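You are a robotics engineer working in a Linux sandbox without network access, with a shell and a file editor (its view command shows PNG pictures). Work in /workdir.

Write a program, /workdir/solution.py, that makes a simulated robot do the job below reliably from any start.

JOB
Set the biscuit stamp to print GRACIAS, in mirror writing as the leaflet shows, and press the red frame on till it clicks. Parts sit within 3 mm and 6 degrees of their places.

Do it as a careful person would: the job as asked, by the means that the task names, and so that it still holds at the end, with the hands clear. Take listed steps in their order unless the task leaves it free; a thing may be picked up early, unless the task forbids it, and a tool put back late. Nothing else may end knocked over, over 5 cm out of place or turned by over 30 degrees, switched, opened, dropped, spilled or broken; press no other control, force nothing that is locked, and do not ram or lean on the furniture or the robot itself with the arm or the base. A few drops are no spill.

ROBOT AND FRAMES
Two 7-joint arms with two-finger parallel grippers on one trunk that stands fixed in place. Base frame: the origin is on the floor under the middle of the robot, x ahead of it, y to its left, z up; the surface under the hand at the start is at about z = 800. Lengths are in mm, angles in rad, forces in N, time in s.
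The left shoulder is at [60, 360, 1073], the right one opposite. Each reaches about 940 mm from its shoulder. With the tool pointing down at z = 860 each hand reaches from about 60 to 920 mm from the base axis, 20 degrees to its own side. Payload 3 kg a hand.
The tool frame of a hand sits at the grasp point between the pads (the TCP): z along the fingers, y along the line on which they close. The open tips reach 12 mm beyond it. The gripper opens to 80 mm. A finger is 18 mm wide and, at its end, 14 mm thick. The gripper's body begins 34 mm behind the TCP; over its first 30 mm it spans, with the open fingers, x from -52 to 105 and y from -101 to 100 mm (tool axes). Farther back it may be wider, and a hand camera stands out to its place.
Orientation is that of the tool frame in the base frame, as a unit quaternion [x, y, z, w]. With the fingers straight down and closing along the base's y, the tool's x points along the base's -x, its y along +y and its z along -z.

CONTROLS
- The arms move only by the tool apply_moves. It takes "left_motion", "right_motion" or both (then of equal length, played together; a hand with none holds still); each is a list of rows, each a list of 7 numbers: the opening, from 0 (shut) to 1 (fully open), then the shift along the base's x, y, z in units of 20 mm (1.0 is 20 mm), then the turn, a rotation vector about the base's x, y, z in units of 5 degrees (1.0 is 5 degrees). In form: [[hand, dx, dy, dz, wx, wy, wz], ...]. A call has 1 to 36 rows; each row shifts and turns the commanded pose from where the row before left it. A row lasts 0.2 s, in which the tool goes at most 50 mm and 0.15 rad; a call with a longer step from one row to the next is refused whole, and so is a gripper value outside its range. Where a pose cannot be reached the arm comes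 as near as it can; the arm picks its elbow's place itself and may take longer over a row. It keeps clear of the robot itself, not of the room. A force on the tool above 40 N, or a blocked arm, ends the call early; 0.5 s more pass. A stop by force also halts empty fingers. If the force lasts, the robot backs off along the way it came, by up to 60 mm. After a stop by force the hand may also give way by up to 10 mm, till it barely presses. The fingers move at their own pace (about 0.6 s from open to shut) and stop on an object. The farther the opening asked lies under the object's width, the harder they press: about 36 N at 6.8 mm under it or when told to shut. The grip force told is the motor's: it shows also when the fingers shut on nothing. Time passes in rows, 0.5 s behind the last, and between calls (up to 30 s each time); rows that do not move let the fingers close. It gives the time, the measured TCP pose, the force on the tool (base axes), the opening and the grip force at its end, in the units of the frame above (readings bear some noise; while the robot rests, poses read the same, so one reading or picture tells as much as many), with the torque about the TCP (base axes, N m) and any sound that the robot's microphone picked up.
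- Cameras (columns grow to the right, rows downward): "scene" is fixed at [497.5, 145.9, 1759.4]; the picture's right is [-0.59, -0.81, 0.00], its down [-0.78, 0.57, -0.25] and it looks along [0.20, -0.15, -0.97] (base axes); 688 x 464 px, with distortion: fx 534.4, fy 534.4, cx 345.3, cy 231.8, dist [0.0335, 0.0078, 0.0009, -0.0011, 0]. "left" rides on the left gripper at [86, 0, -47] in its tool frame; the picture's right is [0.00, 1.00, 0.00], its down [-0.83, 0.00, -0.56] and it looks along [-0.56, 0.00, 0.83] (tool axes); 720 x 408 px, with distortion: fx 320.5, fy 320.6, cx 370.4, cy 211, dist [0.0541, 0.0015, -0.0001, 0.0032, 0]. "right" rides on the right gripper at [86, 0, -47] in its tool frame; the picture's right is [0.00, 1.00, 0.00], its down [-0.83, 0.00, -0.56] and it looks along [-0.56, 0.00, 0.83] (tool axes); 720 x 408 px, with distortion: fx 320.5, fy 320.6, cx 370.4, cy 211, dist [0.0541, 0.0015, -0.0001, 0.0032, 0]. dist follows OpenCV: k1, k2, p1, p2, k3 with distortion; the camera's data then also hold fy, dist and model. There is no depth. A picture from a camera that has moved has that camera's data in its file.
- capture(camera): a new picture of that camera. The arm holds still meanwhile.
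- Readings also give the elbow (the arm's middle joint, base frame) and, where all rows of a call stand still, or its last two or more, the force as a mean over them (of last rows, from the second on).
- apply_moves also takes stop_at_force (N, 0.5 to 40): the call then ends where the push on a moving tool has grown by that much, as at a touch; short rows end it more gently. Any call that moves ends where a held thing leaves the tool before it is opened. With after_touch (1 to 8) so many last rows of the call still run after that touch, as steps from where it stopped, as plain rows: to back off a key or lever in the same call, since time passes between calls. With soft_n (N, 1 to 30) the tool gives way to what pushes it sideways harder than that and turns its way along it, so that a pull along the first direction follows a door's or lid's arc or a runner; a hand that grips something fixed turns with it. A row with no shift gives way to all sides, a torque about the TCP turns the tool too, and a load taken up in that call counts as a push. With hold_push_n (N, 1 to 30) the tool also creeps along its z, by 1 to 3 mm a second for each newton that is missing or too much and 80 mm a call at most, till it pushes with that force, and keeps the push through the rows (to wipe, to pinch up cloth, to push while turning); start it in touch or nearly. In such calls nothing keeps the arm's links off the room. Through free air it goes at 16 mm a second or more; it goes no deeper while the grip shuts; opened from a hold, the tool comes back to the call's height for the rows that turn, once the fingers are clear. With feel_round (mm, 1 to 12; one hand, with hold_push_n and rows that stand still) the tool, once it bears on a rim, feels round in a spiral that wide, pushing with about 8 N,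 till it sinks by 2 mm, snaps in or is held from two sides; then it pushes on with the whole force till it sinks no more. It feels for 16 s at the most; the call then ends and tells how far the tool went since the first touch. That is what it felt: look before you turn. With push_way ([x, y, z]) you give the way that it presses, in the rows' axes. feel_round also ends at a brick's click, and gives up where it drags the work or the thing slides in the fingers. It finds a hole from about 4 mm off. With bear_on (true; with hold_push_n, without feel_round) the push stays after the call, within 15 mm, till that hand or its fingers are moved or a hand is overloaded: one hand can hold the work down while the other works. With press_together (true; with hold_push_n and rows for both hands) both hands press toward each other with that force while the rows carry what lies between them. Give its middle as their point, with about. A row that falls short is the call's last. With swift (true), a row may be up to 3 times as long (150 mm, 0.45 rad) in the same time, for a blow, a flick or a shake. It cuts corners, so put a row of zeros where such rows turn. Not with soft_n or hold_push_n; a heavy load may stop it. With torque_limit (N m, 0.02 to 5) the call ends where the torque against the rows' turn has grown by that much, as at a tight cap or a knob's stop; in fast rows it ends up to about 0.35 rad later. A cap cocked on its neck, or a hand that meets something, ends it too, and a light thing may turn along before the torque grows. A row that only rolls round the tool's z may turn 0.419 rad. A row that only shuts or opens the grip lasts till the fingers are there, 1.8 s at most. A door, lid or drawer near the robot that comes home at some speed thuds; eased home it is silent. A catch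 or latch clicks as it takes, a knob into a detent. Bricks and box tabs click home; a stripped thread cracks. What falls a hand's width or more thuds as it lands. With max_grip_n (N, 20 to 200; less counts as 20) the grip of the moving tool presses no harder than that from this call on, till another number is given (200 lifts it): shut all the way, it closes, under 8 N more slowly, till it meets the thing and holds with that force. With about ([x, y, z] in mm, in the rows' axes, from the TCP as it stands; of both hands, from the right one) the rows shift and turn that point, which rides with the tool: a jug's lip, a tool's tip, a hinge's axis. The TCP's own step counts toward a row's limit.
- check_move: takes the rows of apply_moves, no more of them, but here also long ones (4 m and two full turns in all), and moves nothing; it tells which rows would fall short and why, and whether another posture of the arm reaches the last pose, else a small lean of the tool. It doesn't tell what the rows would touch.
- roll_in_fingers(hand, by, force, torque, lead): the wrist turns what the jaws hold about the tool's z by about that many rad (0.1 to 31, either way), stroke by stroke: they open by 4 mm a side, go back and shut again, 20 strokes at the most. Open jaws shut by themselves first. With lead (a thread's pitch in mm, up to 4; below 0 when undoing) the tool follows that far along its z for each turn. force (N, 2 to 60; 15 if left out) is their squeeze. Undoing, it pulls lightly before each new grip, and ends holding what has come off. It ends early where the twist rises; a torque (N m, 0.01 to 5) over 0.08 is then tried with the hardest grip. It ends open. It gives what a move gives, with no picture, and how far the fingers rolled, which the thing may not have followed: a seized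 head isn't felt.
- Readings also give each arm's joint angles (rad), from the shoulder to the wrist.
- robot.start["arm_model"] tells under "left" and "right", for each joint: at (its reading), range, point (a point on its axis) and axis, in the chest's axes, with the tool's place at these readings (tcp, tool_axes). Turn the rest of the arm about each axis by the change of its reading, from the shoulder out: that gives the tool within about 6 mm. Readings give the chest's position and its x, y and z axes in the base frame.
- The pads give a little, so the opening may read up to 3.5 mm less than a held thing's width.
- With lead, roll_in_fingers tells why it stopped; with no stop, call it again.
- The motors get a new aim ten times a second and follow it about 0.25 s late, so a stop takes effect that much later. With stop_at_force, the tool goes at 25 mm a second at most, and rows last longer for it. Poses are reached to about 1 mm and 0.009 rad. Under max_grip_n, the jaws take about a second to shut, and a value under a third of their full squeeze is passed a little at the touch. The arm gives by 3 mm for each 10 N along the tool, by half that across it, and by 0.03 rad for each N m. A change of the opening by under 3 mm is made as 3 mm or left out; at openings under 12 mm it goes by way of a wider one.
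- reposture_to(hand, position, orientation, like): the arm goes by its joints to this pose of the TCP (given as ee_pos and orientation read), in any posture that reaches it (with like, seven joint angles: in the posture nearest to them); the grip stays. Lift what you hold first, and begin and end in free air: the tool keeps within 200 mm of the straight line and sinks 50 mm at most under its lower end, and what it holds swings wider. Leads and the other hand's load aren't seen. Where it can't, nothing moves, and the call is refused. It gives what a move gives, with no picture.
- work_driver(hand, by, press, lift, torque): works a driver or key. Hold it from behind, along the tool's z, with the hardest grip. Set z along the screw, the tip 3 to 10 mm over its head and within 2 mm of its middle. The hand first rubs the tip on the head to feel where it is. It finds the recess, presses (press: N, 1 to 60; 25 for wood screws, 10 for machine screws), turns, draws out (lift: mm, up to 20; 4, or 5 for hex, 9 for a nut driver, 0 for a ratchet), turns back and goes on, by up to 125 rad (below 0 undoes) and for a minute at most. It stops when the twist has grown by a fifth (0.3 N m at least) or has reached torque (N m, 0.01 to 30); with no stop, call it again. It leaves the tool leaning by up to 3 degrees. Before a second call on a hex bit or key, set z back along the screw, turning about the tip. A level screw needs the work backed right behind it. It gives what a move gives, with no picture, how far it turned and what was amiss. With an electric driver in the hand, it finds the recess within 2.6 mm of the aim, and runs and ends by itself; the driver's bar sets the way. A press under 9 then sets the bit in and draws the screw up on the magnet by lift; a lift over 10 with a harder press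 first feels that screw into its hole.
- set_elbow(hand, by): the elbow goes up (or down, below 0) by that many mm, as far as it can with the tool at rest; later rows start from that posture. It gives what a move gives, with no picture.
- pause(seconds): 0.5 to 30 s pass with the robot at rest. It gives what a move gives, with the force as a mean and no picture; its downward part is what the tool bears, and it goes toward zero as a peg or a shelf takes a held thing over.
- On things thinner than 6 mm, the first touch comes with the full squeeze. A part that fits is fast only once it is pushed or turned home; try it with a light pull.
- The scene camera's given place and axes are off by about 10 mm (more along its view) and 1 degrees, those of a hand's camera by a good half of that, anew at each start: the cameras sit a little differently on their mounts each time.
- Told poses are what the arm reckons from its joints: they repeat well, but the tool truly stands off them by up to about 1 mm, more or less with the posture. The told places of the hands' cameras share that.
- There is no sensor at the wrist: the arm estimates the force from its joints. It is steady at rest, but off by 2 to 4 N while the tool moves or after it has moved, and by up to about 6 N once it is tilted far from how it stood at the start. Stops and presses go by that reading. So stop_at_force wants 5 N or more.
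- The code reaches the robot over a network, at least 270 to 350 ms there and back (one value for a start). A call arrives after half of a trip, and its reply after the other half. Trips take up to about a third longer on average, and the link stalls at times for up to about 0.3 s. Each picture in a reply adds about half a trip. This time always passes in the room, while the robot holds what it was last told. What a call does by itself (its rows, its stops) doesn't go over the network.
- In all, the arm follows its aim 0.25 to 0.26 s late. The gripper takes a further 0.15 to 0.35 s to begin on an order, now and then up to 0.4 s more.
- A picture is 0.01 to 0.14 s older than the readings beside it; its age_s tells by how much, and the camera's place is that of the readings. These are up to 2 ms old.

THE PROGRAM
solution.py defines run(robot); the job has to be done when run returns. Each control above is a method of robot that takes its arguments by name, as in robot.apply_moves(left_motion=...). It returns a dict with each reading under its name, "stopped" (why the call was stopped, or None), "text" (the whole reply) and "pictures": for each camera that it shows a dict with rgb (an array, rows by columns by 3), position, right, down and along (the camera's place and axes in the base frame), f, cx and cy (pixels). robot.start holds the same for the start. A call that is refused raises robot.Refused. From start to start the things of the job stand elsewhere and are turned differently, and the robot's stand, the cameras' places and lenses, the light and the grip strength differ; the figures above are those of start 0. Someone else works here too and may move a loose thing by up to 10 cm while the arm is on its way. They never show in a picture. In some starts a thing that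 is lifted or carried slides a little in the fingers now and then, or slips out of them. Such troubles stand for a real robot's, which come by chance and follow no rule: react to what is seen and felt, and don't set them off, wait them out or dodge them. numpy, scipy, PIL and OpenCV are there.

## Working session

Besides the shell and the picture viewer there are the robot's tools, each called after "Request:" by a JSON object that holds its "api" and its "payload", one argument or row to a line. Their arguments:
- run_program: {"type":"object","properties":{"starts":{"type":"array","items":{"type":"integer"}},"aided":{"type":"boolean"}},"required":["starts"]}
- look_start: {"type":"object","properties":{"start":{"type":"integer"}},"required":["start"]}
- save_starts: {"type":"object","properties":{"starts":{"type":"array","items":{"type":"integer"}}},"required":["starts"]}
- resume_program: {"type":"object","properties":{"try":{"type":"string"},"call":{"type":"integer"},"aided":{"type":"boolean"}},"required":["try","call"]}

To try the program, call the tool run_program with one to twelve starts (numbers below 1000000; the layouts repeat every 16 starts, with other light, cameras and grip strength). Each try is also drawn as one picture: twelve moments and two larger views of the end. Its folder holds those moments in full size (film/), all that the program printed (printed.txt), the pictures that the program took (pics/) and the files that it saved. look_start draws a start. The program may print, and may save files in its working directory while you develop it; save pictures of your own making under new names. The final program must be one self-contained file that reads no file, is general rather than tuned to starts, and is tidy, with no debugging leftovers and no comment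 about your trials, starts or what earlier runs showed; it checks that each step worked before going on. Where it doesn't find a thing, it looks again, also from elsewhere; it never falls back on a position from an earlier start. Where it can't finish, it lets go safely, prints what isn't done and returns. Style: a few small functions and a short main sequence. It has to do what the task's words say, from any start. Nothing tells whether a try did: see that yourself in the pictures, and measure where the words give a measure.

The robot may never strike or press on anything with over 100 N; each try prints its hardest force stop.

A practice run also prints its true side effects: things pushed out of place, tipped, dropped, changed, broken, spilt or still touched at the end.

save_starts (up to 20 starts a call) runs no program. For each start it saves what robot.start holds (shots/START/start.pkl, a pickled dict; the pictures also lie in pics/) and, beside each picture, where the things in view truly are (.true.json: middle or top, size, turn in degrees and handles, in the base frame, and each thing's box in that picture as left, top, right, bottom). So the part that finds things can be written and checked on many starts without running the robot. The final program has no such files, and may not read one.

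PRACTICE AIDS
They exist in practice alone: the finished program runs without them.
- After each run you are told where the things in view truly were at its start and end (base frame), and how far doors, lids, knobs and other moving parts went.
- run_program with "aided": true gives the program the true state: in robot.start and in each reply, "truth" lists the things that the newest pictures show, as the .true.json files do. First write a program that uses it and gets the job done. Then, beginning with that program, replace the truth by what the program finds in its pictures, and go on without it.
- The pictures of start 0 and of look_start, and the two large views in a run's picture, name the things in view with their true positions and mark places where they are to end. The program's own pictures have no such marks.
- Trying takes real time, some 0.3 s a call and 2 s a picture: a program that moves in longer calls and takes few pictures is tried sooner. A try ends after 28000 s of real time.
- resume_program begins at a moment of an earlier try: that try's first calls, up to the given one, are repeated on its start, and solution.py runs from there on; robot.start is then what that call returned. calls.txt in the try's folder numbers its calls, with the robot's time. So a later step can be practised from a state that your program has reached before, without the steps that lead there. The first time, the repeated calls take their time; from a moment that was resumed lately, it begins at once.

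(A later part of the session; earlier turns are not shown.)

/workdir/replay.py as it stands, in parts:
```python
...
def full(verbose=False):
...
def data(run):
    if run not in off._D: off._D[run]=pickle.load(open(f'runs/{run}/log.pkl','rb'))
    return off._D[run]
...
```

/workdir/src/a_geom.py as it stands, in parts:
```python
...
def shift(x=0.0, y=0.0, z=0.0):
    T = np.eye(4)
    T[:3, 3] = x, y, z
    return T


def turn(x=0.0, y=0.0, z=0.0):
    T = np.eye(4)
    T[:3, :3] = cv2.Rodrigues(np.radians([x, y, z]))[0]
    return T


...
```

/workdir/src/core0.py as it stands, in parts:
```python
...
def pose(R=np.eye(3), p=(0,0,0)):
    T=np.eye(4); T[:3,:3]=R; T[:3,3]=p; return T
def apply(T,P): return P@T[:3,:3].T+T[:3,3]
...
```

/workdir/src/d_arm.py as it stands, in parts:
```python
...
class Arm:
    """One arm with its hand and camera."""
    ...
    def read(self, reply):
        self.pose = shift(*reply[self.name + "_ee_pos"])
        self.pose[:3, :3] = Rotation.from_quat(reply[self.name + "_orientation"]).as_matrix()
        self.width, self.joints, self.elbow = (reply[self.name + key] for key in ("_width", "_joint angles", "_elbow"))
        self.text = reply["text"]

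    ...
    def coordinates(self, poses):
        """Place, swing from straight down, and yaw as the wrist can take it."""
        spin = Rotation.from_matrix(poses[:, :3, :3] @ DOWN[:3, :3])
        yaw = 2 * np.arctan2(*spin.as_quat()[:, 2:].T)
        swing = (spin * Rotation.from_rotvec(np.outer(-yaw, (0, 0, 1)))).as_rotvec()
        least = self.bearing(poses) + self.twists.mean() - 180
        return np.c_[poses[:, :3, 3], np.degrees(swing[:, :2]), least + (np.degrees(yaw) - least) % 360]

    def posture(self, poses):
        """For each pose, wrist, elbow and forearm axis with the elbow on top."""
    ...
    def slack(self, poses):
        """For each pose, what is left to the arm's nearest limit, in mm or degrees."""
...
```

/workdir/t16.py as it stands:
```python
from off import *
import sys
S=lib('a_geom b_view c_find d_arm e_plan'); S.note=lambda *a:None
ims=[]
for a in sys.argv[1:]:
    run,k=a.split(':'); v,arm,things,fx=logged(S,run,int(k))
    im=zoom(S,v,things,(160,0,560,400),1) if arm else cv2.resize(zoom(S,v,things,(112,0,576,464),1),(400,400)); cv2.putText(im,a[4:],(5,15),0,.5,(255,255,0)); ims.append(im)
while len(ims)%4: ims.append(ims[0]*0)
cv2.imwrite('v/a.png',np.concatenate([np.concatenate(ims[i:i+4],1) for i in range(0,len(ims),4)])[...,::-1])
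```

Request:
{"api": "run_program", "payload": {
  "starts": [317,333,331,326,327],
  "aided": false
}}

```text
start 317: the program ran to its end; ended at 1074 s after 357 calls; force stops 2, the hardest at 40 N; side effects: none; picture: runs/041_start317/film.png
truly, at the start (base frame, mm): stamp block middle [813.0, 38.0, 819.0], turned -90.0 degrees; letter g tile middle [603.0, 177.0, 824.0], turned -23.0 degrees; letter r tile middle [733.0, -158.0, 824.0], turned 163.0 degrees; letter a tile middle [658.0, 96.0, 824.0], turned 62.0 degrees; letter c tile middle [776.0, -154.0, 824.0], turned -55.0 degrees; letter i tile middle [648.0, 261.0, 812.0], turned 28.0 degrees; letter a tile middle [485.0, -146.0, 809.0], turned 105.0 degrees; letter s tile middle [544.0, 197.0, 824.0], turned 60.0 degrees; stamp frame middle [807.0, 252.0, 810.0], turned -93.0 degrees; letter p tile middle [660.0, 210.0, 824.0], turned -88.0 degrees; dough ball middle [603.0, 305.0, 820.0]; letter e tile middle [580.0, -115.0, 824.0], turned 89.0 degrees; small green board middle [640.0, 20.0, 806.0], turned 90.0 degrees; stamp leaflet middle [375.0, 10.0, 933.0], turned 90.0 degrees; weighing scale middle [462.0, -400.0, 858.0], turned -90.0 degrees; letter u tile middle [665.0, -170.0, 824.0], turned 92.0 degrees
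truly, at the end (base frame, mm): stamp block middle [632.0, -1.0, 831.0], turned 179.0 degrees; letter g tile middle [603.0, 177.0, 824.0], turned -23.0 degrees; letter r tile middle [733.0, -158.0, 824.0], turned 163.0 degrees; letter a tile middle [658.0, 96.0, 824.0], turned 62.0 degrees; letter c tile middle [776.0, -154.0, 824.0], turned -55.0 degrees; letter i tile middle [648.0, 261.0, 812.0], turned 28.0 degrees; letter a tile middle [485.0, -146.0, 809.0], turned 105.0 degrees; letter s tile middle [544.0, 197.0, 824.0], turned 60.0 degrees; stamp frame middle [807.0, 252.0, 810.0], turned -93.0 degrees; dough ball middle [616.0, 515.0, 818.0]; dough ball middle [572.0, 465.0, 819.0]; weighing scale middle [462.0, -400.0, 858.0], turned -90.0 degrees; dough ball middle [551.0, 541.0, 820.0]; wooden biscuit press middle [735.0, -455.0, 843.0], turned -90.0 degrees; dough ball middle [597.0, 383.0, 820.0]; dough ball middle [495.0, 485.0, 819.0]
truly, parts that move: scale tare key slides from 0 (shut) to 2 (open) mm: -0 at the start, -0 to -0 on the way, -0 at the end
Trouble: the block is not where it was
Trouble: something is in the way of the block
Trouble: something is in the way of the block
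Trouble: something is in the way of the block
Trouble: something is in the way of the block
Trouble: something is in the way of the block
Trouble: something is in the way of the block
Trouble: something is in the way of the block
Trouble: something is in the way of the block
Trouble: something is in the way of the block
Trouble: something is in the way of the block
Trouble: something is in the way of the block
Trouble: something is in the way of the block
Trouble: something is in the way of the block
Trouble: the right hand did not get where it should
Trouble: the block slipped out of the fingers
Not seen in their pockets: G R A C I A S
Not done: the frame is not pressed on.

start 333: the program ran to its end; ended at 543 s after 236 calls; force stops 0; side effects: none; picture: runs/041_start333/film.png
truly, at the start (base frame, mm): stamp block middle [813.0, 38.0, 819.0], turned -90.0 degrees; letter g tile middle [603.0, 177.0, 824.0], turned -23.0 degrees; letter r tile middle [733.0, -158.0, 824.0], turned 163.0 degrees; letter a tile middle [658.0, 96.0, 824.0], turned 62.0 degrees; letter c tile middle [776.0, -154.0, 824.0], turned -55.0 degrees; letter i tile middle [648.0, 261.0, 812.0], turned 28.0 degrees; letter a tile middle [485.0, -146.0, 809.0], turned 105.0 degrees; letter s tile middle [544.0, 197.0, 824.0], turned 60.0 degrees; stamp frame middle [807.0, 252.0, 810.0], turned -93.0 degrees; dough ball middle [603.0, 305.0, 820.0]; letter p tile middle [660.0, 210.0, 824.0], turned -88.0 degrees; dough ball middle [597.0, 383.0, 820.0]; dough ball middle [528.0, 393.0, 817.0]; white thread middle [686.0, 408.0, 801.0]; dough ball middle [572.0, 465.0, 819.0]; weighing scale middle [462.0, -400.0, 858.0], turned -90.0 degrees
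truly, at the end (base frame, mm): stamp block middle [581.0, 37.0, 831.0], turned -90.0 degrees; letter g tile middle [581.0, 103.0, 854.0], turned 90.0 degrees; letter r tile middle [582.0, 81.0, 854.0], turned 90.0 degrees; letter a tile middle [582.0, 59.0, 854.0], turned 90.0 degrees; letter c tile middle [582.0, 37.0, 854.0], turned 90.0 degrees; letter i tile middle [582.0, 15.0, 854.0], turned -90.0 degrees; letter a tile middle [582.0, -7.0, 854.0], turned 90.0 degrees; letter s tile middle [581.0, -29.0, 854.0], turned 90.0 degrees; stamp frame middle [581.0, 37.0, 848.0], turned -90.0 degrees; dough ball middle [616.0, 515.0, 818.0]; dough ball middle [572.0, 465.0, 819.0]; weighing scale middle [462.0, -400.0, 858.0], turned -90.0 degrees; dough ball middle [551.0, 541.0, 820.0]; dough ball middle [597.0, 383.0, 820.0]; wooden biscuit press middle [735.0, -455.0, 843.0], turned -90.0 degrees; dough ball middle [495.0, 485.0, 819.0]
truly, parts that move: scale tare key slides from 0 (shut) to 2 (open) mm: -0 at the start, -0 to -0 on the way, -0 at the end
Done: the word is set and the frame has clicked on.

start 331: the program ran to its end; ended at 565 s after 246 calls; force stops 0; side effects: none; picture: runs/041_start331/film.png
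truly, at the start (base frame, mm): stamp block middle [728.0, 105.0, 831.0], turned -82.0 degrees; letter g tile middle [597.0, 322.0, 813.0], turned 133.0 degrees; letter r tile middle [502.0, 11.0, 824.0], turned 15.0 degrees; letter a tile middle [494.0, 219.0, 824.0], turned -63.0 degrees; letter c tile middle [451.0, -88.0, 824.0], turned 177.0 degrees; letter i tile middle [622.0, 345.0, 812.0], turned -40.0 degrees; letter a tile middle [595.0, -29.0, 824.0], turned 170.0 degrees; letter s tile middle [533.0, 112.0, 824.0], turned -13.0 degrees; stamp frame middle [650.0, 70.0, 822.0], turned 90.0 degrees; letter p tile middle [610.0, 260.0, 824.0], turned -88.0 degrees; dough ball middle [553.0, 355.0, 820.0]; letter u tile middle [615.0, -120.0, 824.0], turned 93.0 degrees; stamp leaflet middle [325.0, 60.0, 933.0], turned 90.0 degrees; weighing scale middle [412.0, -350.0, 858.0], turned -90.0 degrees; dough block middle [375.0, 359.0, 811.0]; wooden biscuit press middle [685.0, -405.0, 843.0], turned -90.0 degrees
truly, at the end (base frame, mm): stamp block middle [793.0, 129.0, 819.0], turned -90.0 degrees; letter g tile middle [793.0, 195.0, 842.0], turned 90.0 degrees; letter r tile middle [793.0, 173.0, 842.0], turned 90.0 degrees; letter a tile middle [793.0, 85.0, 842.0], turned 89.0 degrees; letter c tile middle [792.0, 129.0, 842.0], turned 90.0 degrees; letter i tile middle [793.0, 108.0, 842.0], turned -90.0 degrees; letter a tile middle [793.0, 151.0, 842.0], turned 90.0 degrees; letter s tile middle [793.0, 63.0, 842.0], turned 90.0 degrees; stamp frame middle [793.0, 129.0, 836.0], turned 90.0 degrees; wooden biscuit press middle [685.0, -405.0, 843.0], turned -90.0 degrees; dough ball middle [547.0, 433.0, 820.0]; dough ball middle [522.0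, 515.0, 819.0]; dough ball middle [553.0, 355.0, 820.0]; dough ball middle [478.0, 443.0, 817.0]; dough ball middle [445.0, 535.0, 819.0]; weighing scale middle [412.0, -350.0, 858.0], turned -90.0 degrees
Done: the word is set and the frame has clicked on.

start 326: the program ran to its end; ended at 689 s after 284 calls; force stops 0; side effects: none; picture: runs/041_start326/film.png
truly, at the start (base frame, mm): stamp block middle [530.0, 70.0, 831.0], turned 90.0 degrees; letter g tile middle [495.0, 254.0, 824.0], turned -1.0 degrees; letter r tile middle [475.0, -13.0, 824.0], turned 153.0 degrees; letter a tile middle [627.0, 326.0, 812.0], turned -113.0 degrees; letter c tile middle [723.0, -91.0, 824.0], turned -53.0 degrees; letter i tile middle [676.0, 337.0, 812.0], turned -5.0 degrees; letter a tile middle [495.0, -141.0, 824.0], turned 77.0 degrees; letter s tile middle [476.0, 320.0, 809.0], turned -146.0 degrees; stamp frame middle [758.0, 197.0, 810.0], turned 87.0 degrees; letter u tile middle [615.0, -120.0, 824.0], turned 93.0 degrees; letter e tile middle [530.0, -65.0, 824.0], turned 89.0 degrees; letter p tile middle [610.0, 260.0, 824.0], turned -88.0 degrees; stamp leaflet middle [325.0, 60.0, 933.0], turned 90.0 degrees; weighing scale middle [412.0, -350.0, 858.0], turned -90.0 degrees; small green board middle [590.0, 70.0, 806.0], turned 90.0 degrees; dough ball middle [553.0, 355.0, 820.0]
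truly, at the end (base frame, mm): stamp block middle [530.0, 70.0, 831.0], turned 90.0 degrees; letter g tile middle [530.0, 136.0, 854.0], turned 90.0 degrees; letter r tile middle [530.0, 114.0, 854.0], turned 90.0 degrees; letter a tile middle [530.0, 92.0, 854.0], turned 90.0 degrees; letter c tile middle [530.0, 70.0, 854.0], turned 90.0 degrees; letter i tile middle [530.0, 48.0, 854.0], turned -90.0 degrees; letter a tile middle [530.0, 26.0, 854.0], turned 90.0 degrees; letter s tile middle [530.0, 4.0, 854.0], turned 90.0 degrees; stamp frame middle [530.0, 70.0, 848.0], turned 90.0 degrees; wooden biscuit press middle [685.0, -405.0, 843.0], turned -90.0 degrees; dough ball middle [547.0, 433.0, 820.0]; dough ball middle [566.0, 565.0, 818.0]; dough ball middle [522.0, 515.0, 819.0]; white thread middle [636.0, 458.0, 801.0]; dough ball middle [553.0, 355.0, 820.0]; dough ball middle [478.0, 443.0, 817.0]
truly, parts that move: scale tare key slides from 0 (shut) to 2 (open) mm: -0 at the start, -0 to -0 on the way, -0 at the end
Trouble: the frame is not where it was
Done: the word is set and the frame has clicked on.

start 327: the program ran to its end; ended at 579 s after 239 calls; force stops 0; side effects: none; picture: runs/041_start327/film.png
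truly, at the start (base frame, mm): stamp block middle [630.0, 70.0, 831.0], turned 90.0 degrees; letter g tile middle [729.0, 344.0, 812.0], turned -104.0 degrees; letter r tile middle [718.0, -71.0, 824.0], turned -175.0 degrees; letter a tile middle [536.0, 198.0, 809.0], turned 155.0 degrees; letter c tile middle [571.0, -123.0, 824.0], turned 171.0 degrees; letter i tile middle [724.0, 223.0, 824.0], turned -110.0 degrees; letter a tile middle [774.0, -135.0, 824.0], turned 171.0 degrees; letter s tile middle [768.0, 242.0, 824.0], turned 94.0 degrees; stamp frame middle [866.0, -12.0, 818.0], turned 14.0 degrees; weighing scale middle [512.0, -350.0, 858.0], turned -90.0 degrees; scale tare key middle [384.0, -390.0, 865.0], slid to -0.0 (shut 0.0, open 2.0); letter e tile middle [630.0, -65.0, 824.0], turned 89.0 degrees; stamp leaflet middle [422.0, 56.0, 933.0], turned 89.0 degrees; scale power key middle [384.0, -441.0, 865.0], slid to -0.0 (shut 0.0, open 2.0); letter u tile middle [715.0, -120.0, 824.0], turned 93.0 degrees; letter p tile middle [710.0, 260.0, 824.0], turned -88.0 degrees
truly, at the end (base frame, mm): stamp block middle [631.0, 69.0, 831.0], turned 90.0 degrees; letter g tile middle [631.0, 135.0, 854.0], turned 90.0 degrees; letter r tile middle [631.0, 113.0, 854.0], turned 90.0 degrees; letter a tile middle [631.0, 25.0, 854.0], turned 90.0 degrees; letter c tile middle [631.0, 70.0, 854.0], turned 90.0 degrees; letter i tile middle [631.0, 47.0, 854.0], turned 91.0 degrees; letter a tile middle [631.0, 91.0, 854.0], turned 91.0 degrees; letter s tile middle [632.0, 3.0, 854.0], turned 90.0 degrees; stamp frame middle [631.0, 69.0, 848.0], turned 90.0 degrees; dough ball middle [622.0, 515.0, 819.0]; dough ball middle [647.0, 433.0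, 820.0]; weighing scale middle [512.0, -350.0, 858.0], turned -90.0 degrees; dough ball middle [578.0, 443.0, 817.0]; dough ball middle [545.0, 535.0, 819.0]; dough ball middle [666.0, 565.0, 818.0]; dough ball middle [601.0, 591.0, 820.0]
truly, parts that move: scale tare key slides from 0 (shut) to 2 (open) mm: -0 at the start, -0 to -0 on the way, -0 at the end; scale power key slides from 0 (shut) to 2 (open) mm: -0 at the start, -0 to -0 on the way, -0 at the end
Done: the word is set and the frame has clicked on.
```

```bash
cd /workdir; grep -v "spot\|survey \|CLOSER" runs/041_start317/notes.txt | cut -c1-200 | head -60; echo; grep -h -B1 -A1 "leant" runs/041_*/notes.txt | cut -c1-220; grep -m1 -A6 "PLAN block" runs/041_start333/notes.txt; grep -B6 -A3 "TROUBLE" runs/041_start326/notes.txt | cut -c1-200
```

```text
40/16 128s SURVEY PIGSECUAR? ()
40/16 128s PLAN block left (56 68 1.80 True) 20.03 19.88 True
42/17 146s track block 0.23 [6.3 -1.3 0.0 -0.0 0.1 -0.1] 0.32
42/17 146s TROUBLE the block is not where it was
80/34 269s SURVEY IPGSAUCER? ()
80/34 269s PLAN block right (35 57 4.00 False) 20.07 20.02 True
82/35 285s track block 0.83 [0.5 0.6 0.0 0.1 -0.0 -0.1] 0.43
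84/35 290s at True [0.1 -0.5 -0.0 0.0 0.1 -0.3]
85/35 292s width 34.90 35
89/35 304s down False [0.2 0.7 127.2 0.1 0.0 0.1]
89/35 304s TROUBLE something is in the way of the block
108/44 342s SURVEY IGPESACRU ()
108/44 342s PLAN block right (35 57 4.00 True) 4.89 20.13 True
110/44 367s down False [1.2 -0.7 129.8 -0.4 -0.3 -0.2]
110/44 367s TROUBLE something is in the way of the block
129/53 403s SURVEY IGPSAEUR ()
129/53 403s PLAN block right (35 57 4.00 True) 4.93 20.07 True
131/53 423s down False [0.1 0.5 129.7 -0.2 -0.2 -0.1]
131/53 423s TROUBLE something is in the way of the block
152/62 465s SURVEY IPRCGESAU ()
152/62 465s PLAN block right (35 57 4.00 True) 4.89 20.06 True
154/62 493s down False [-0.7 1.1 129.7 0.0 -0.3 0.2]
154/62 493s TROUBLE something is in the way of the block
174/71 532s SURVEY IGEPSARUC ()
174/71 532s PLAN block right (35 57 4.00 True) 5.23 20.14 True
176/71 555s down False [-0.4 -0.0 130.9 -0.1 -0.2 0.0]
176/71 555s TROUBLE something is in the way of the block
195/80 592s SURVEY IGPSEAUR ()
195/80 592s PLAN block right (35 57 4.00 True) 4.90 20.10 True
197/80 611s down False [0.3 0.6 131.5 -0.3 -0.0 0.1]
197/80 611s TROUBLE something is in the way of the block
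215/89 652s SURVEY IPSGAUC ()
215/89 652s PLAN block right (35 57 4.00 True) 5.26 20.10 True
217/89 672s down False [0.6 0.4 132.2 -0.3 -0.1 -0.1]
217/89 672s TROUBLE something is in the way of the block
237/98 711s SURVEY IGPESARU ()
237/98 711s PLAN block right (35 57 4.00 True) 5.10 20.08 True
240/98 736s down False [0.5 0.3 131.6 -0.4 0.0 0.0]
240/98 736s TROUBLE something is in the way of the block
260/107 779s SURVEY IPGSAEU ()
260/107 779s PLAN block right (35 57 4.00 True) 5.05 20.06 True
262/107 800s down False [-0.1 0.2 132.1 -0.4 -0.0 -0.1]
262/107 800s TROUBLE something is in the way of the block
282/116 842s SURVEY IPEGSARU ()
282/116 842s PLAN block right (35 57 4.00 True) 5.30 20.04 True
284/116 868s down False [0.2 -0.7 131.4 0.1 0.1 -0.0]
284/116 868s TROUBLE something is in the way of the block
304/125 911s SURVEY IPGSAEUCR ()
304/125 911s PLAN block right (35 57 4.00 True) 5.22 20.12 True
306/125 931s down False [0.6 0.6 133.3 -0.5 -0.2 -0.2]
306/125 931s TROUBLE something is in the way of the block
325/134 968s SURVEY IGPSEARUC ()
325/134 968s PLAN block right (35 57 4.00 True) 5.01 20.15 True
327/134 994s down False [0.3 0.2 132.1 -0.3 0.1 -0.0]
327/134 994s TROUBLE something is in the way of the block
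346/143 1032s SURVEY IGPESACRU ()
346/143 1032s PLAN block right (35 57 4.00 True) 5.18 20.12 True
348/143 1052s down False [0.5 0.4 132.4 -0.1 0.3 -0.2]
348/143 1052s TROUBLE something is in the way of the block
350/143 1058s   ! apply_moves stopped in row 20 (right hand): the force on the tool passed its limit ()

33/13 104s   elbows [4.2 333.0 1394.1] [153.1 -379.1 1384.9] [445.2 311.5 976.7] [619.9 -480.2 1130.1] 0.29 -0.04
33/13 104s   ! apply_moves stopped in row 18 (left hand): the arm was blocked (forearm on somethi (the left forearm leant on something, up to 46 N)
34/13 105s   elbows [10.9 332.0 1395.0] [153.1 -379.1 1384.9] [440.6 312.2 964.4] [619.9 -480.1 1130.0] 0.30 -0.04
34/13 105s   ! apply_moves stopped in row 2 (left hand): the arm was blocked (forearm on somethin (the left forearm leant on something, up to 32 N)
35/13 107s   elbows [19.2 362.2 1397.0] [153.1 -379.1 1384.9] [440.3 312.0 964.3] [619.9 -480.1 1130.0] 0.05 -0.04
35/13 107s   ! reposture_to None (the left forearm leant on something, up to 5 N)
41/16 125s   spot [249.0 114.0 2.1] 0.84 None [249.4 114.7 -3.6] 88.93
--
157/38 374s   elbows [202.9 350.0 1365.9] [154.1 -381.9 1384.9] [474.9 317.2 818.0] [620.2 -480.6 1128.9] 0.12 0.11
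157/38 374s   ! apply_moves None (the left forearm leant on something, up to 5 N)
157/38 374s at True [0.3 -0.6 -0.4 0.4 -0.1 -0.1]
--
235/51 569s   elbows [154.0 379.0 1385.0] [192.0 -223.1 1337.9] [620.2 479.9 1130.0] [584.5 70.7 969.6] -0.12 -0.18
235/51 569s   ! apply_moves None (the right forearm leant on something, up to 7 N)
236/51 570s   elbows [154.0 379.0 1385.0] [192.1 -224.0 1339.0] [620.3 480.1 1130.0] [583.8 69.8 969.8] -0.12 -0.18
236/51 570s   ! apply_moves None (the right forearm leant on something, up to 6 N)
237/52 570s track frame 0.88 [1.4 0.7 -0.1 -0.0 -0.0 0.1] 0.49
39/16 125s PLAN block left (56 68 1.80 True) 20.01 19.96 True
41/17 142s track block 0.75 [-0.3 -0.7 -0.0 0.0 0.0 -0.0] 0.32
43/17 147s at True [-0.2 -0.1 -0.4 0.2 -0.0 -0.3]
44/17 149s width 55.80 56
48/17 163s down True [-0.4 -0.6 0.1 -0.2 -0.2 -0.2]
51/18 166s track block 0.63 [-0.4 -0.7 -0.0 -0.0 0.0 0.1] 0.42
51/18 166s PLAN tile G right (22 34 0.00 True) 0.00 0.42 True
221/49 512s at True [0.0 0.0 0.5 -0.0 0.1 0.4]
222/49 513s width 7.50 8.50
225/49 520s down True [-0.0 -0.2 0.5 -0.1 0.2 0.2]
228/50 523s track frame 0.75 [0.2 -0.2 -0.0 0.0 -0.0 0.3] 0.34
228/50 523s PLAN frame right (44 56 0.36 True) 10.00 10.04 True
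231/51 532s track frame 0.26 [2.2 3.5 0.0 -0.0 -0.0 -0.1] 0.33
231/51 532s TROUBLE the frame is not where it was
261/64 608s survey block 0.79 [-0.1 59.9 39.1 0.8 -0.1 -0.0]
261/64 608s survey frame 0.82 [17.9 -85.7 0.5 -0.0 0.3 165.4]
261/64 608s SURVEY PUE (0 1 2 3 4 5 6)
```

```bash
cd /workdir; export OMP_NUM_THREADS=1 OPENBLAS_NUM_THREADS=1; grep -l "up to 46 N" runs/041_*/notes.txt; grep -l "up to 7 N" runs/041_*/notes.txt; grep "survey\|CLOSER" runs/041_start317/notes.txt | head -8; tail -12 runs/041_start317/notes.txt | cut -c1-200;  rm -f v/a.png; python3 t16.py 041_start317:17 041_start317:18 041_start317:35 041_start317:36 041_start317:38 041_start317:40 041_start326:50 041_start326:51 2>&1 | tail -3
```

```text
runs/041_start326/notes.txt
runs/041_start327/notes.txt
30/12 73s survey block 0.65 [19.0 -173.2 26.7 -0.3 -0.4 -180.0]
30/12 73s survey frame 0.82 [232.6 -166.8 -12.9 0.4 -0.2 176.4]
30/12 73s CLOSER [-165.0 148.0 3.1]
70/30 214s survey block 0.69 [-29.3 -193.6 26.8 0.4 -0.3 -179.8]
70/30 214s survey frame 0.76 [232.4 -167.2 -12.5 0.2 0.3 176.5]
70/30 214s CLOSER [-166.0 151.0 3.2]
108/44 342s survey frame 0.79 [232.2 -167.0 -11.9 0.3 0.1 176.4]
129/53 403s survey frame 0.78 [232.2 -167.0 -11.8 0.2 -0.4 176.4]
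346/143 1032s   spot [-163.0 148.0 2.9] 0.74 None [-165.2 152.5 -4.7] 93.25
346/143 1032s SURVEY IGPESACRU ()
346/143 1032s PLAN block right (35 57 4.00 True) 5.18 20.12 True
348/143 1052s down False [0.5 0.4 132.4 -0.1 0.3 -0.2]
348/143 1052s TROUBLE something is in the way of the block
350/143 1058s   ! apply_moves stopped in row 20 (right hand): the force on the tool passed its limit ()
351/143 1060s   ! apply_moves stopped in row 3 (right hand): the force on the tool passed its limit  ()
351/143 1060s TROUBLE the right hand did not get where it should
351/143 1060s   text clock: 1059.9 | left_ee_pos: [620.3, 480.6, 1129.8] | left_orientation: [0.708, 0.707, -0.002, -0.001] | left_force: [-0.8, 1.2, 0.0] | left_moment: [-0.12, 0.01, 0.24] | left_wid
354/143 1068s   ! apply_moves stopped in row 17 (right hand): the held thing left the tool; the comm ()
355/143 1069s TROUBLE the block slipped out of the fingers
357/143 1074s peak MB 712
```

View /workdir/v/a.png

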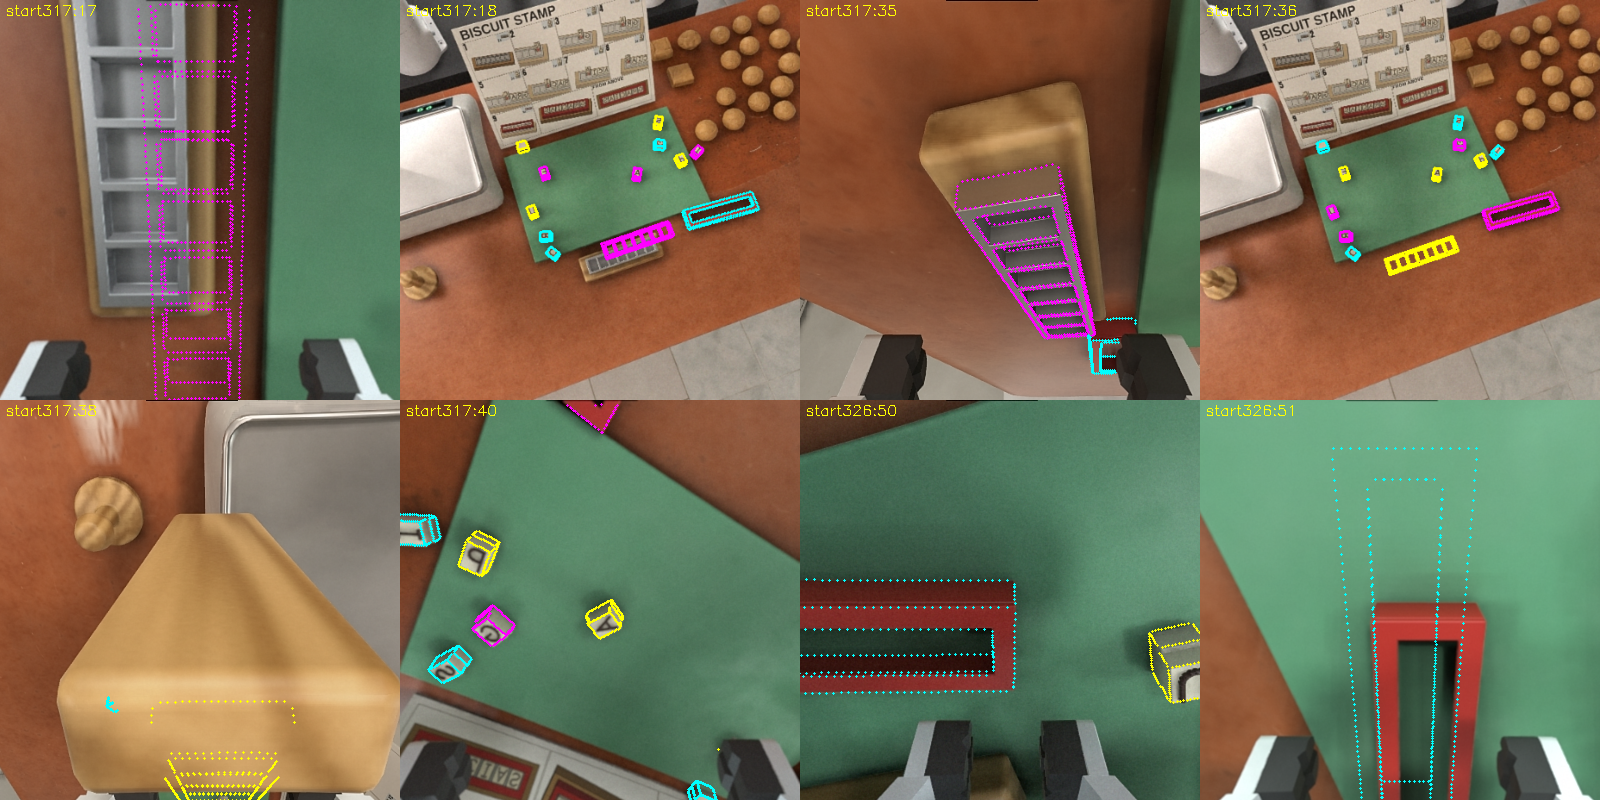

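```bash
cd /workdir; export OMP_NUM_THREADS=1 OPENBLAS_NUM_THREADS=1; grep -n -B3 -A8 "up to 46 N" runs/041_start326/notes.txt | cut -c1-200 | head -20; cat > t74.py <<'EOF'
from replay import *
S=full()
for run,ks in (('041_start326',(13,14,15,39)),('041_start327',(52,))):
    D=data(run)
    class R: start=D['start']
    for k in ks:
        l=D['log'][k]; a=S.Arm(R,l['cam']); a.read(l['r']); w,e,f=a.posture(a.pose[None])
        m=R.start['arm_model'][a.name]; T=np.eye(4); pts=[]
        for j in range(7):
            p,ax=np.array(m['point'][j]),np.array(m['axis'][j]); pts.append(S.apply(T,p)+R.start['chest position'])
            T=T@S.shift(*p)@S.turn(*np.degrees(a.joints[j]-m['at'][j])*ax)@S.shift(*-p)
        lf=l['st']['fixed'][1]
        print(run,k,a.name,a.coordinates(a.pose[None])[0].round(),'joints',np.round(a.joints,2),'\n   elbow',np.round(a.elbow),'model',e[0].round(),'wrist',pts[4].round(),pts[5].round(),pts[6].round(),'model',w[0].round(),'slack',a.slack(a.pose[None]).round(),'\n   leaflet top',S.apply(lf,[(210,163,0),(-210,163,0)]).round().tolist())
        edge=S.apply(lf,np.c_[np.linspace(-210,210,85),np.full(85,163),np.zeros(85)]); q=np.linspace(pts[3],pts[5],41); d=np.linalg.norm(q[:,None]-edge,axis=2); i,j=np.unravel_index(d.argmin(),d.shape); print('   nearest',d.min().round(),i,(edge[j]-q[i]).round())
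EOF
python3 t74.py
```

```text
7-30/12 74s   spot [-160.9 -134.0 15.6] 0.83 C [-160.1 -133.1 11.1] 0.40
8-30/12 74s CLOSER [249.0 114.0 2.0]
9-33/13 104s   elbows [4.2 333.0 1394.1] [153.1 -379.1 1384.9] [445.2 311.5 976.7] [619.9 -480.2 1130.1] 0.29 -0.04
10:33/13 104s   ! apply_moves stopped in row 18 (left hand): the arm was blocked (forearm on somethi (the left forearm leant on something, up to 46 N)
11-34/13 105s   elbows [10.9 332.0 1395.0] [153.1 -379.1 1384.9] [440.6 312.2 964.4] [619.9 -480.1 1130.0] 0.30 -0.04
12-34/13 105s   ! apply_moves stopped in row 2 (left hand): the arm was blocked (forearm on somethin (the left forearm leant on something, up to 32 N)
13-35/13 107s   elbows [19.2 362.2 1397.0] [153.1 -379.1 1384.9] [440.3 312.0 964.3] [619.9 -480.1 1130.0] 0.05 -0.04
14-35/13 107s   ! reposture_to None (the left forearm leant on something, up to 5 N)
15-41/16 125s   spot [249.0 114.0 2.1] 0.84 None [249.4 114.7 -3.6] 88.93
16-41/16 125s SURVEY AIPRUAGEC? ()
17-41/16 125s PLAN tile G right (22 34 0.00 True) 0.00 0.22 True
18-44/17 139s track tile G 0.61 [1.2 -0.1 -0.0 -0.0 -0.0 -1.0] 0.03
041_start326 13 left [ 509.  318.  912.    0.   10. -180.] joints [ 0.11  0.05 -0.02  2.43  0.02  0.83 -3.07] 
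   elbow [ 159.  351. 1384.] model [ 159.  351. 1384.] wrist [ 458.  324. 1131.] [ 458.  324. 1131.] [ 526.  318. 1010.] model [ 458.  324. 1131.] slack [17.] 
   leaflet top [[222.0, 269.0, 1061.0], [223.0, -151.0, 1059.0]]
   nearest 216.0 27 [-139.  -64. -152.]
041_start326 14 left [440. 312. 964.  20. -15. -90.] joints [ 0.16 -0.38  0.05  2.82 -0.68  0.62 -0.81] 
   elbow [  19.  362. 1397.] model [  20.  368. 1397.] wrist [ 323.  302. 1156.] [ 323.  302. 1156.] [ 415.  279. 1054.] model [ 325.  305. 1157.] slack [12.] 
   leaflet top [[222.0, 269.0, 1061.0], [223.0, -151.0, 1059.0]]
   nearest 142.0 38 [ -86.  -36. -106.]
041_start326 15 left [519. 319. 909.   0.  34.  -0.] joints [ 0.13  0.32 -0.06  2.05  0.05  1.36  0.04] 
   elbow [ 236.  342. 1347.] model [ 236.  347. 1348.] wrist [ 562.  321. 1129.] [ 562.  321. 1129.] [575. 318. 991.] model [ 562.  323. 1129.] slack [54.] 
   leaflet top [[222.0, 269.0, 1061.0], [223.0, -151.0, 1059.0]]
   nearest 254.0 15 [-137.  -65. -204.]
041_start326 39 left [ 651.   -9.  878.    0.    0. -150.] joints [ 0.3   0.7   0.31  1.59 -0.25  0.89 -1.91] 
   elbow [ 304.  258. 1264.] model [ 282.  221. 1268.] wrist [ 584.   47. 1085.] [ 584.   47. 1085.] [650.  -9. 977.] model [ 576.   37. 1085.] slack [26.] 
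   leaflet top [[222.0, 269.0, 1061.0], [223.0, -151.0, 1059.0]]
   nearest 215.0 5 [-117.   -2. -180.]
041_start327 52 right [584.  70. 970.   0. -34. 180.] joints [ 0.88  0.37 -0.18  1.98 -0.77  0.46 -1.78] 
   elbow [ 192. -224. 1339.] model [ 204. -236. 1339.] wrist [ 454.  -17. 1132.] [ 454.  -17. 1132.] [ 528.   70. 1053.] model [ 459.  -18. 1135.] slack [5.] 
   leaflet top [[321.0, 267.0, 1061.0], [317.0, -153.0, 1060.0]]
   nearest 140.0 33 [ -90.    0. -108.]
```

```bash
cd /workdir && ls && ls src && wc -l src/* && cat mk.sh && cat mkfinal.py
```

```text
brief.py
c215.pkl
chk.py
dbg.py
devlib.py
e1.py
ed.py
fake.py
final_v1.py
fuzz.py
grounds.pkl
ih0.npy
ih1.npy
inhand.pkl
letters.pkl
lf_cases.pkl
m1.pkl
m1.py
m2.py
meas.py
mk.sh
mkfinal.py
mkx.sh
o0.txt
o1.txt
off.py
pics
replay.py
resume.txt
runs
shots
solution.py
src
src_v1
src_v2
src_v3
src_v4
src_v5
src_v6
src_v7
start0
t1.py
t10.py
t11.py
t12.py
t13.py
t14.py
t15.py
t16.py
t17.py
t18.py
t19.py
t2.py
t20.py
t21.py
t22.py
t23.py
t24.py
t25.py
t26.py
t27.py
t28.py
t29.py
t3.py
t30.py
t31.py
t32.py
t33.py
t34.py
t35.py
t36.py
t37.py
t38.py
t39.py
t4.py
t40.py
t41.py
t42.py
t43.py
t44.py
t45.py
t46.py
t47.py
t48.py
t49.py
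t5.py
t50.py
t51.py
t52.py
t53.py
t54.py
t55.py
t56.py
t57.py
t58.py
t59.py
t6.py
t60.py
t61.py
t62.py
t63.py
t64.py
t65.py
t66.py
t67.py
t7.py
t70.py
t71.py
t72.py
t73.py
t74.py
t8.py
t9.py
things
things.pkl
tools.py
v
a_geom.py
b_view.py
c_find.py
c_find0.py
core0.py
d_arm.py
e_plan.py
f_job.py
x_elbow.py
x_inject.py
x_state.py
x_survey.py
x_survey2.py
x_try.py
z_dev.py
    96 src/a_geom.py
   265 src/b_view.py
   329 src/c_find.py
    17 src/c_find0.py
    75 src/core0.py
   306 src/d_arm.py
   246 src/e_plan.py
   510 src/f_job.py
    21 src/x_elbow.py
    14 src/x_inject.py
    24 src/x_state.py
    54 src/x_survey.py
     7 src/x_survey2.py
     9 src/x_try.py
    65 src/z_dev.py
  2038 total
cd /workdir; cat src/a_geom.py src/b_view.py src/c_find.py src/d_arm.py src/e_plan.py src/f_job.py src/z_dev.py > solution.py; python3 -m pyflakes solution.py 2>/dev/null; python3 -c "import solution"
import re, ast, sys, builtins
s = ''.join(open('/workdir/src/%s.py' % f).read() for f in 'a_geom b_view c_find d_arm e_plan f_job'.split())
def sub(a, b):
    global s
    assert s.count(a) == 1, a; s = s.replace(a, b)
sub('''        for (m, t), spot in zip(found, spots):
            if not t or m < 0.85 or not t.letter or lean_of(t.pose) > 5:
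''', '')
sub('free = arm.lower(shift(z=0.5) @ goal, 3, 6)', 'arm.lower(shift(z=0.5) @ goal, 3, 6)')
sub('free = taker.lower(', 'taker.lower(')
s = re.sub(r'(?m)^ *(trouble_)?note\(.*\n', '', s)
assert 'note' not in s
tree = ast.parse(s)
loads = {n.id for n in ast.walk(tree) if isinstance(n, ast.Name) and isinstance(n.ctx, ast.Load)} | {n.attr for n in ast.walk(tree) if isinstance(n, ast.Attribute) and isinstance(n.ctx, ast.Load)}
defined = set(dir(builtins))
for n in ast.walk(tree):
    if isinstance(n, (ast.FunctionDef, ast.ClassDef)):
        defined.add(n.name)
        if n.name not in loads and n.name not in ('run', '__init__'): print('unused', n.name)
    if isinstance(n, ast.alias):
        name = n.asname or n.name; defined.add(name)
        if name not in loads: print('unused import', name)
    if isinstance(n, ast.arg): defined.add(n.arg)
    if isinstance(n, ast.ExceptHandler) and n.name: defined.add(n.name)
    if isinstance(n, ast.Name) and isinstance(n.ctx, ast.Store):
        defined.add(n.id)
        if n.id not in loads and n.id != '_': print('unused name', n.id)
    if isinstance(n, ast.Attribute) and isinstance(n.ctx, ast.Store) and n.attr not in loads: print('unused attr', n.attr)
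    if isinstance(n, ast.FunctionDef):
        mine = {m.id for m in ast.walk(n) if isinstance(m, ast.Name) and isinstance(m.ctx, ast.Load)}
        for m in ast.walk(n):
            if isinstance(m, ast.Name) and isinstance(m.ctx, ast.Store) and m.id not in mine and m.id != '_': print('unused local', n.name, m.id)
            if isinstance(m, ast.arg) and m.arg not in mine: print('unused arg', n.name, m.arg)
print('undefined', {n.id for n in ast.walk(tree) if isinstance(n, ast.Name)} - defined)
open('/workdir/solution.py', 'w').write(s)
print(len(s.split('\n')), 'lines, longest', max(map(len, s.split('\n'))))
```

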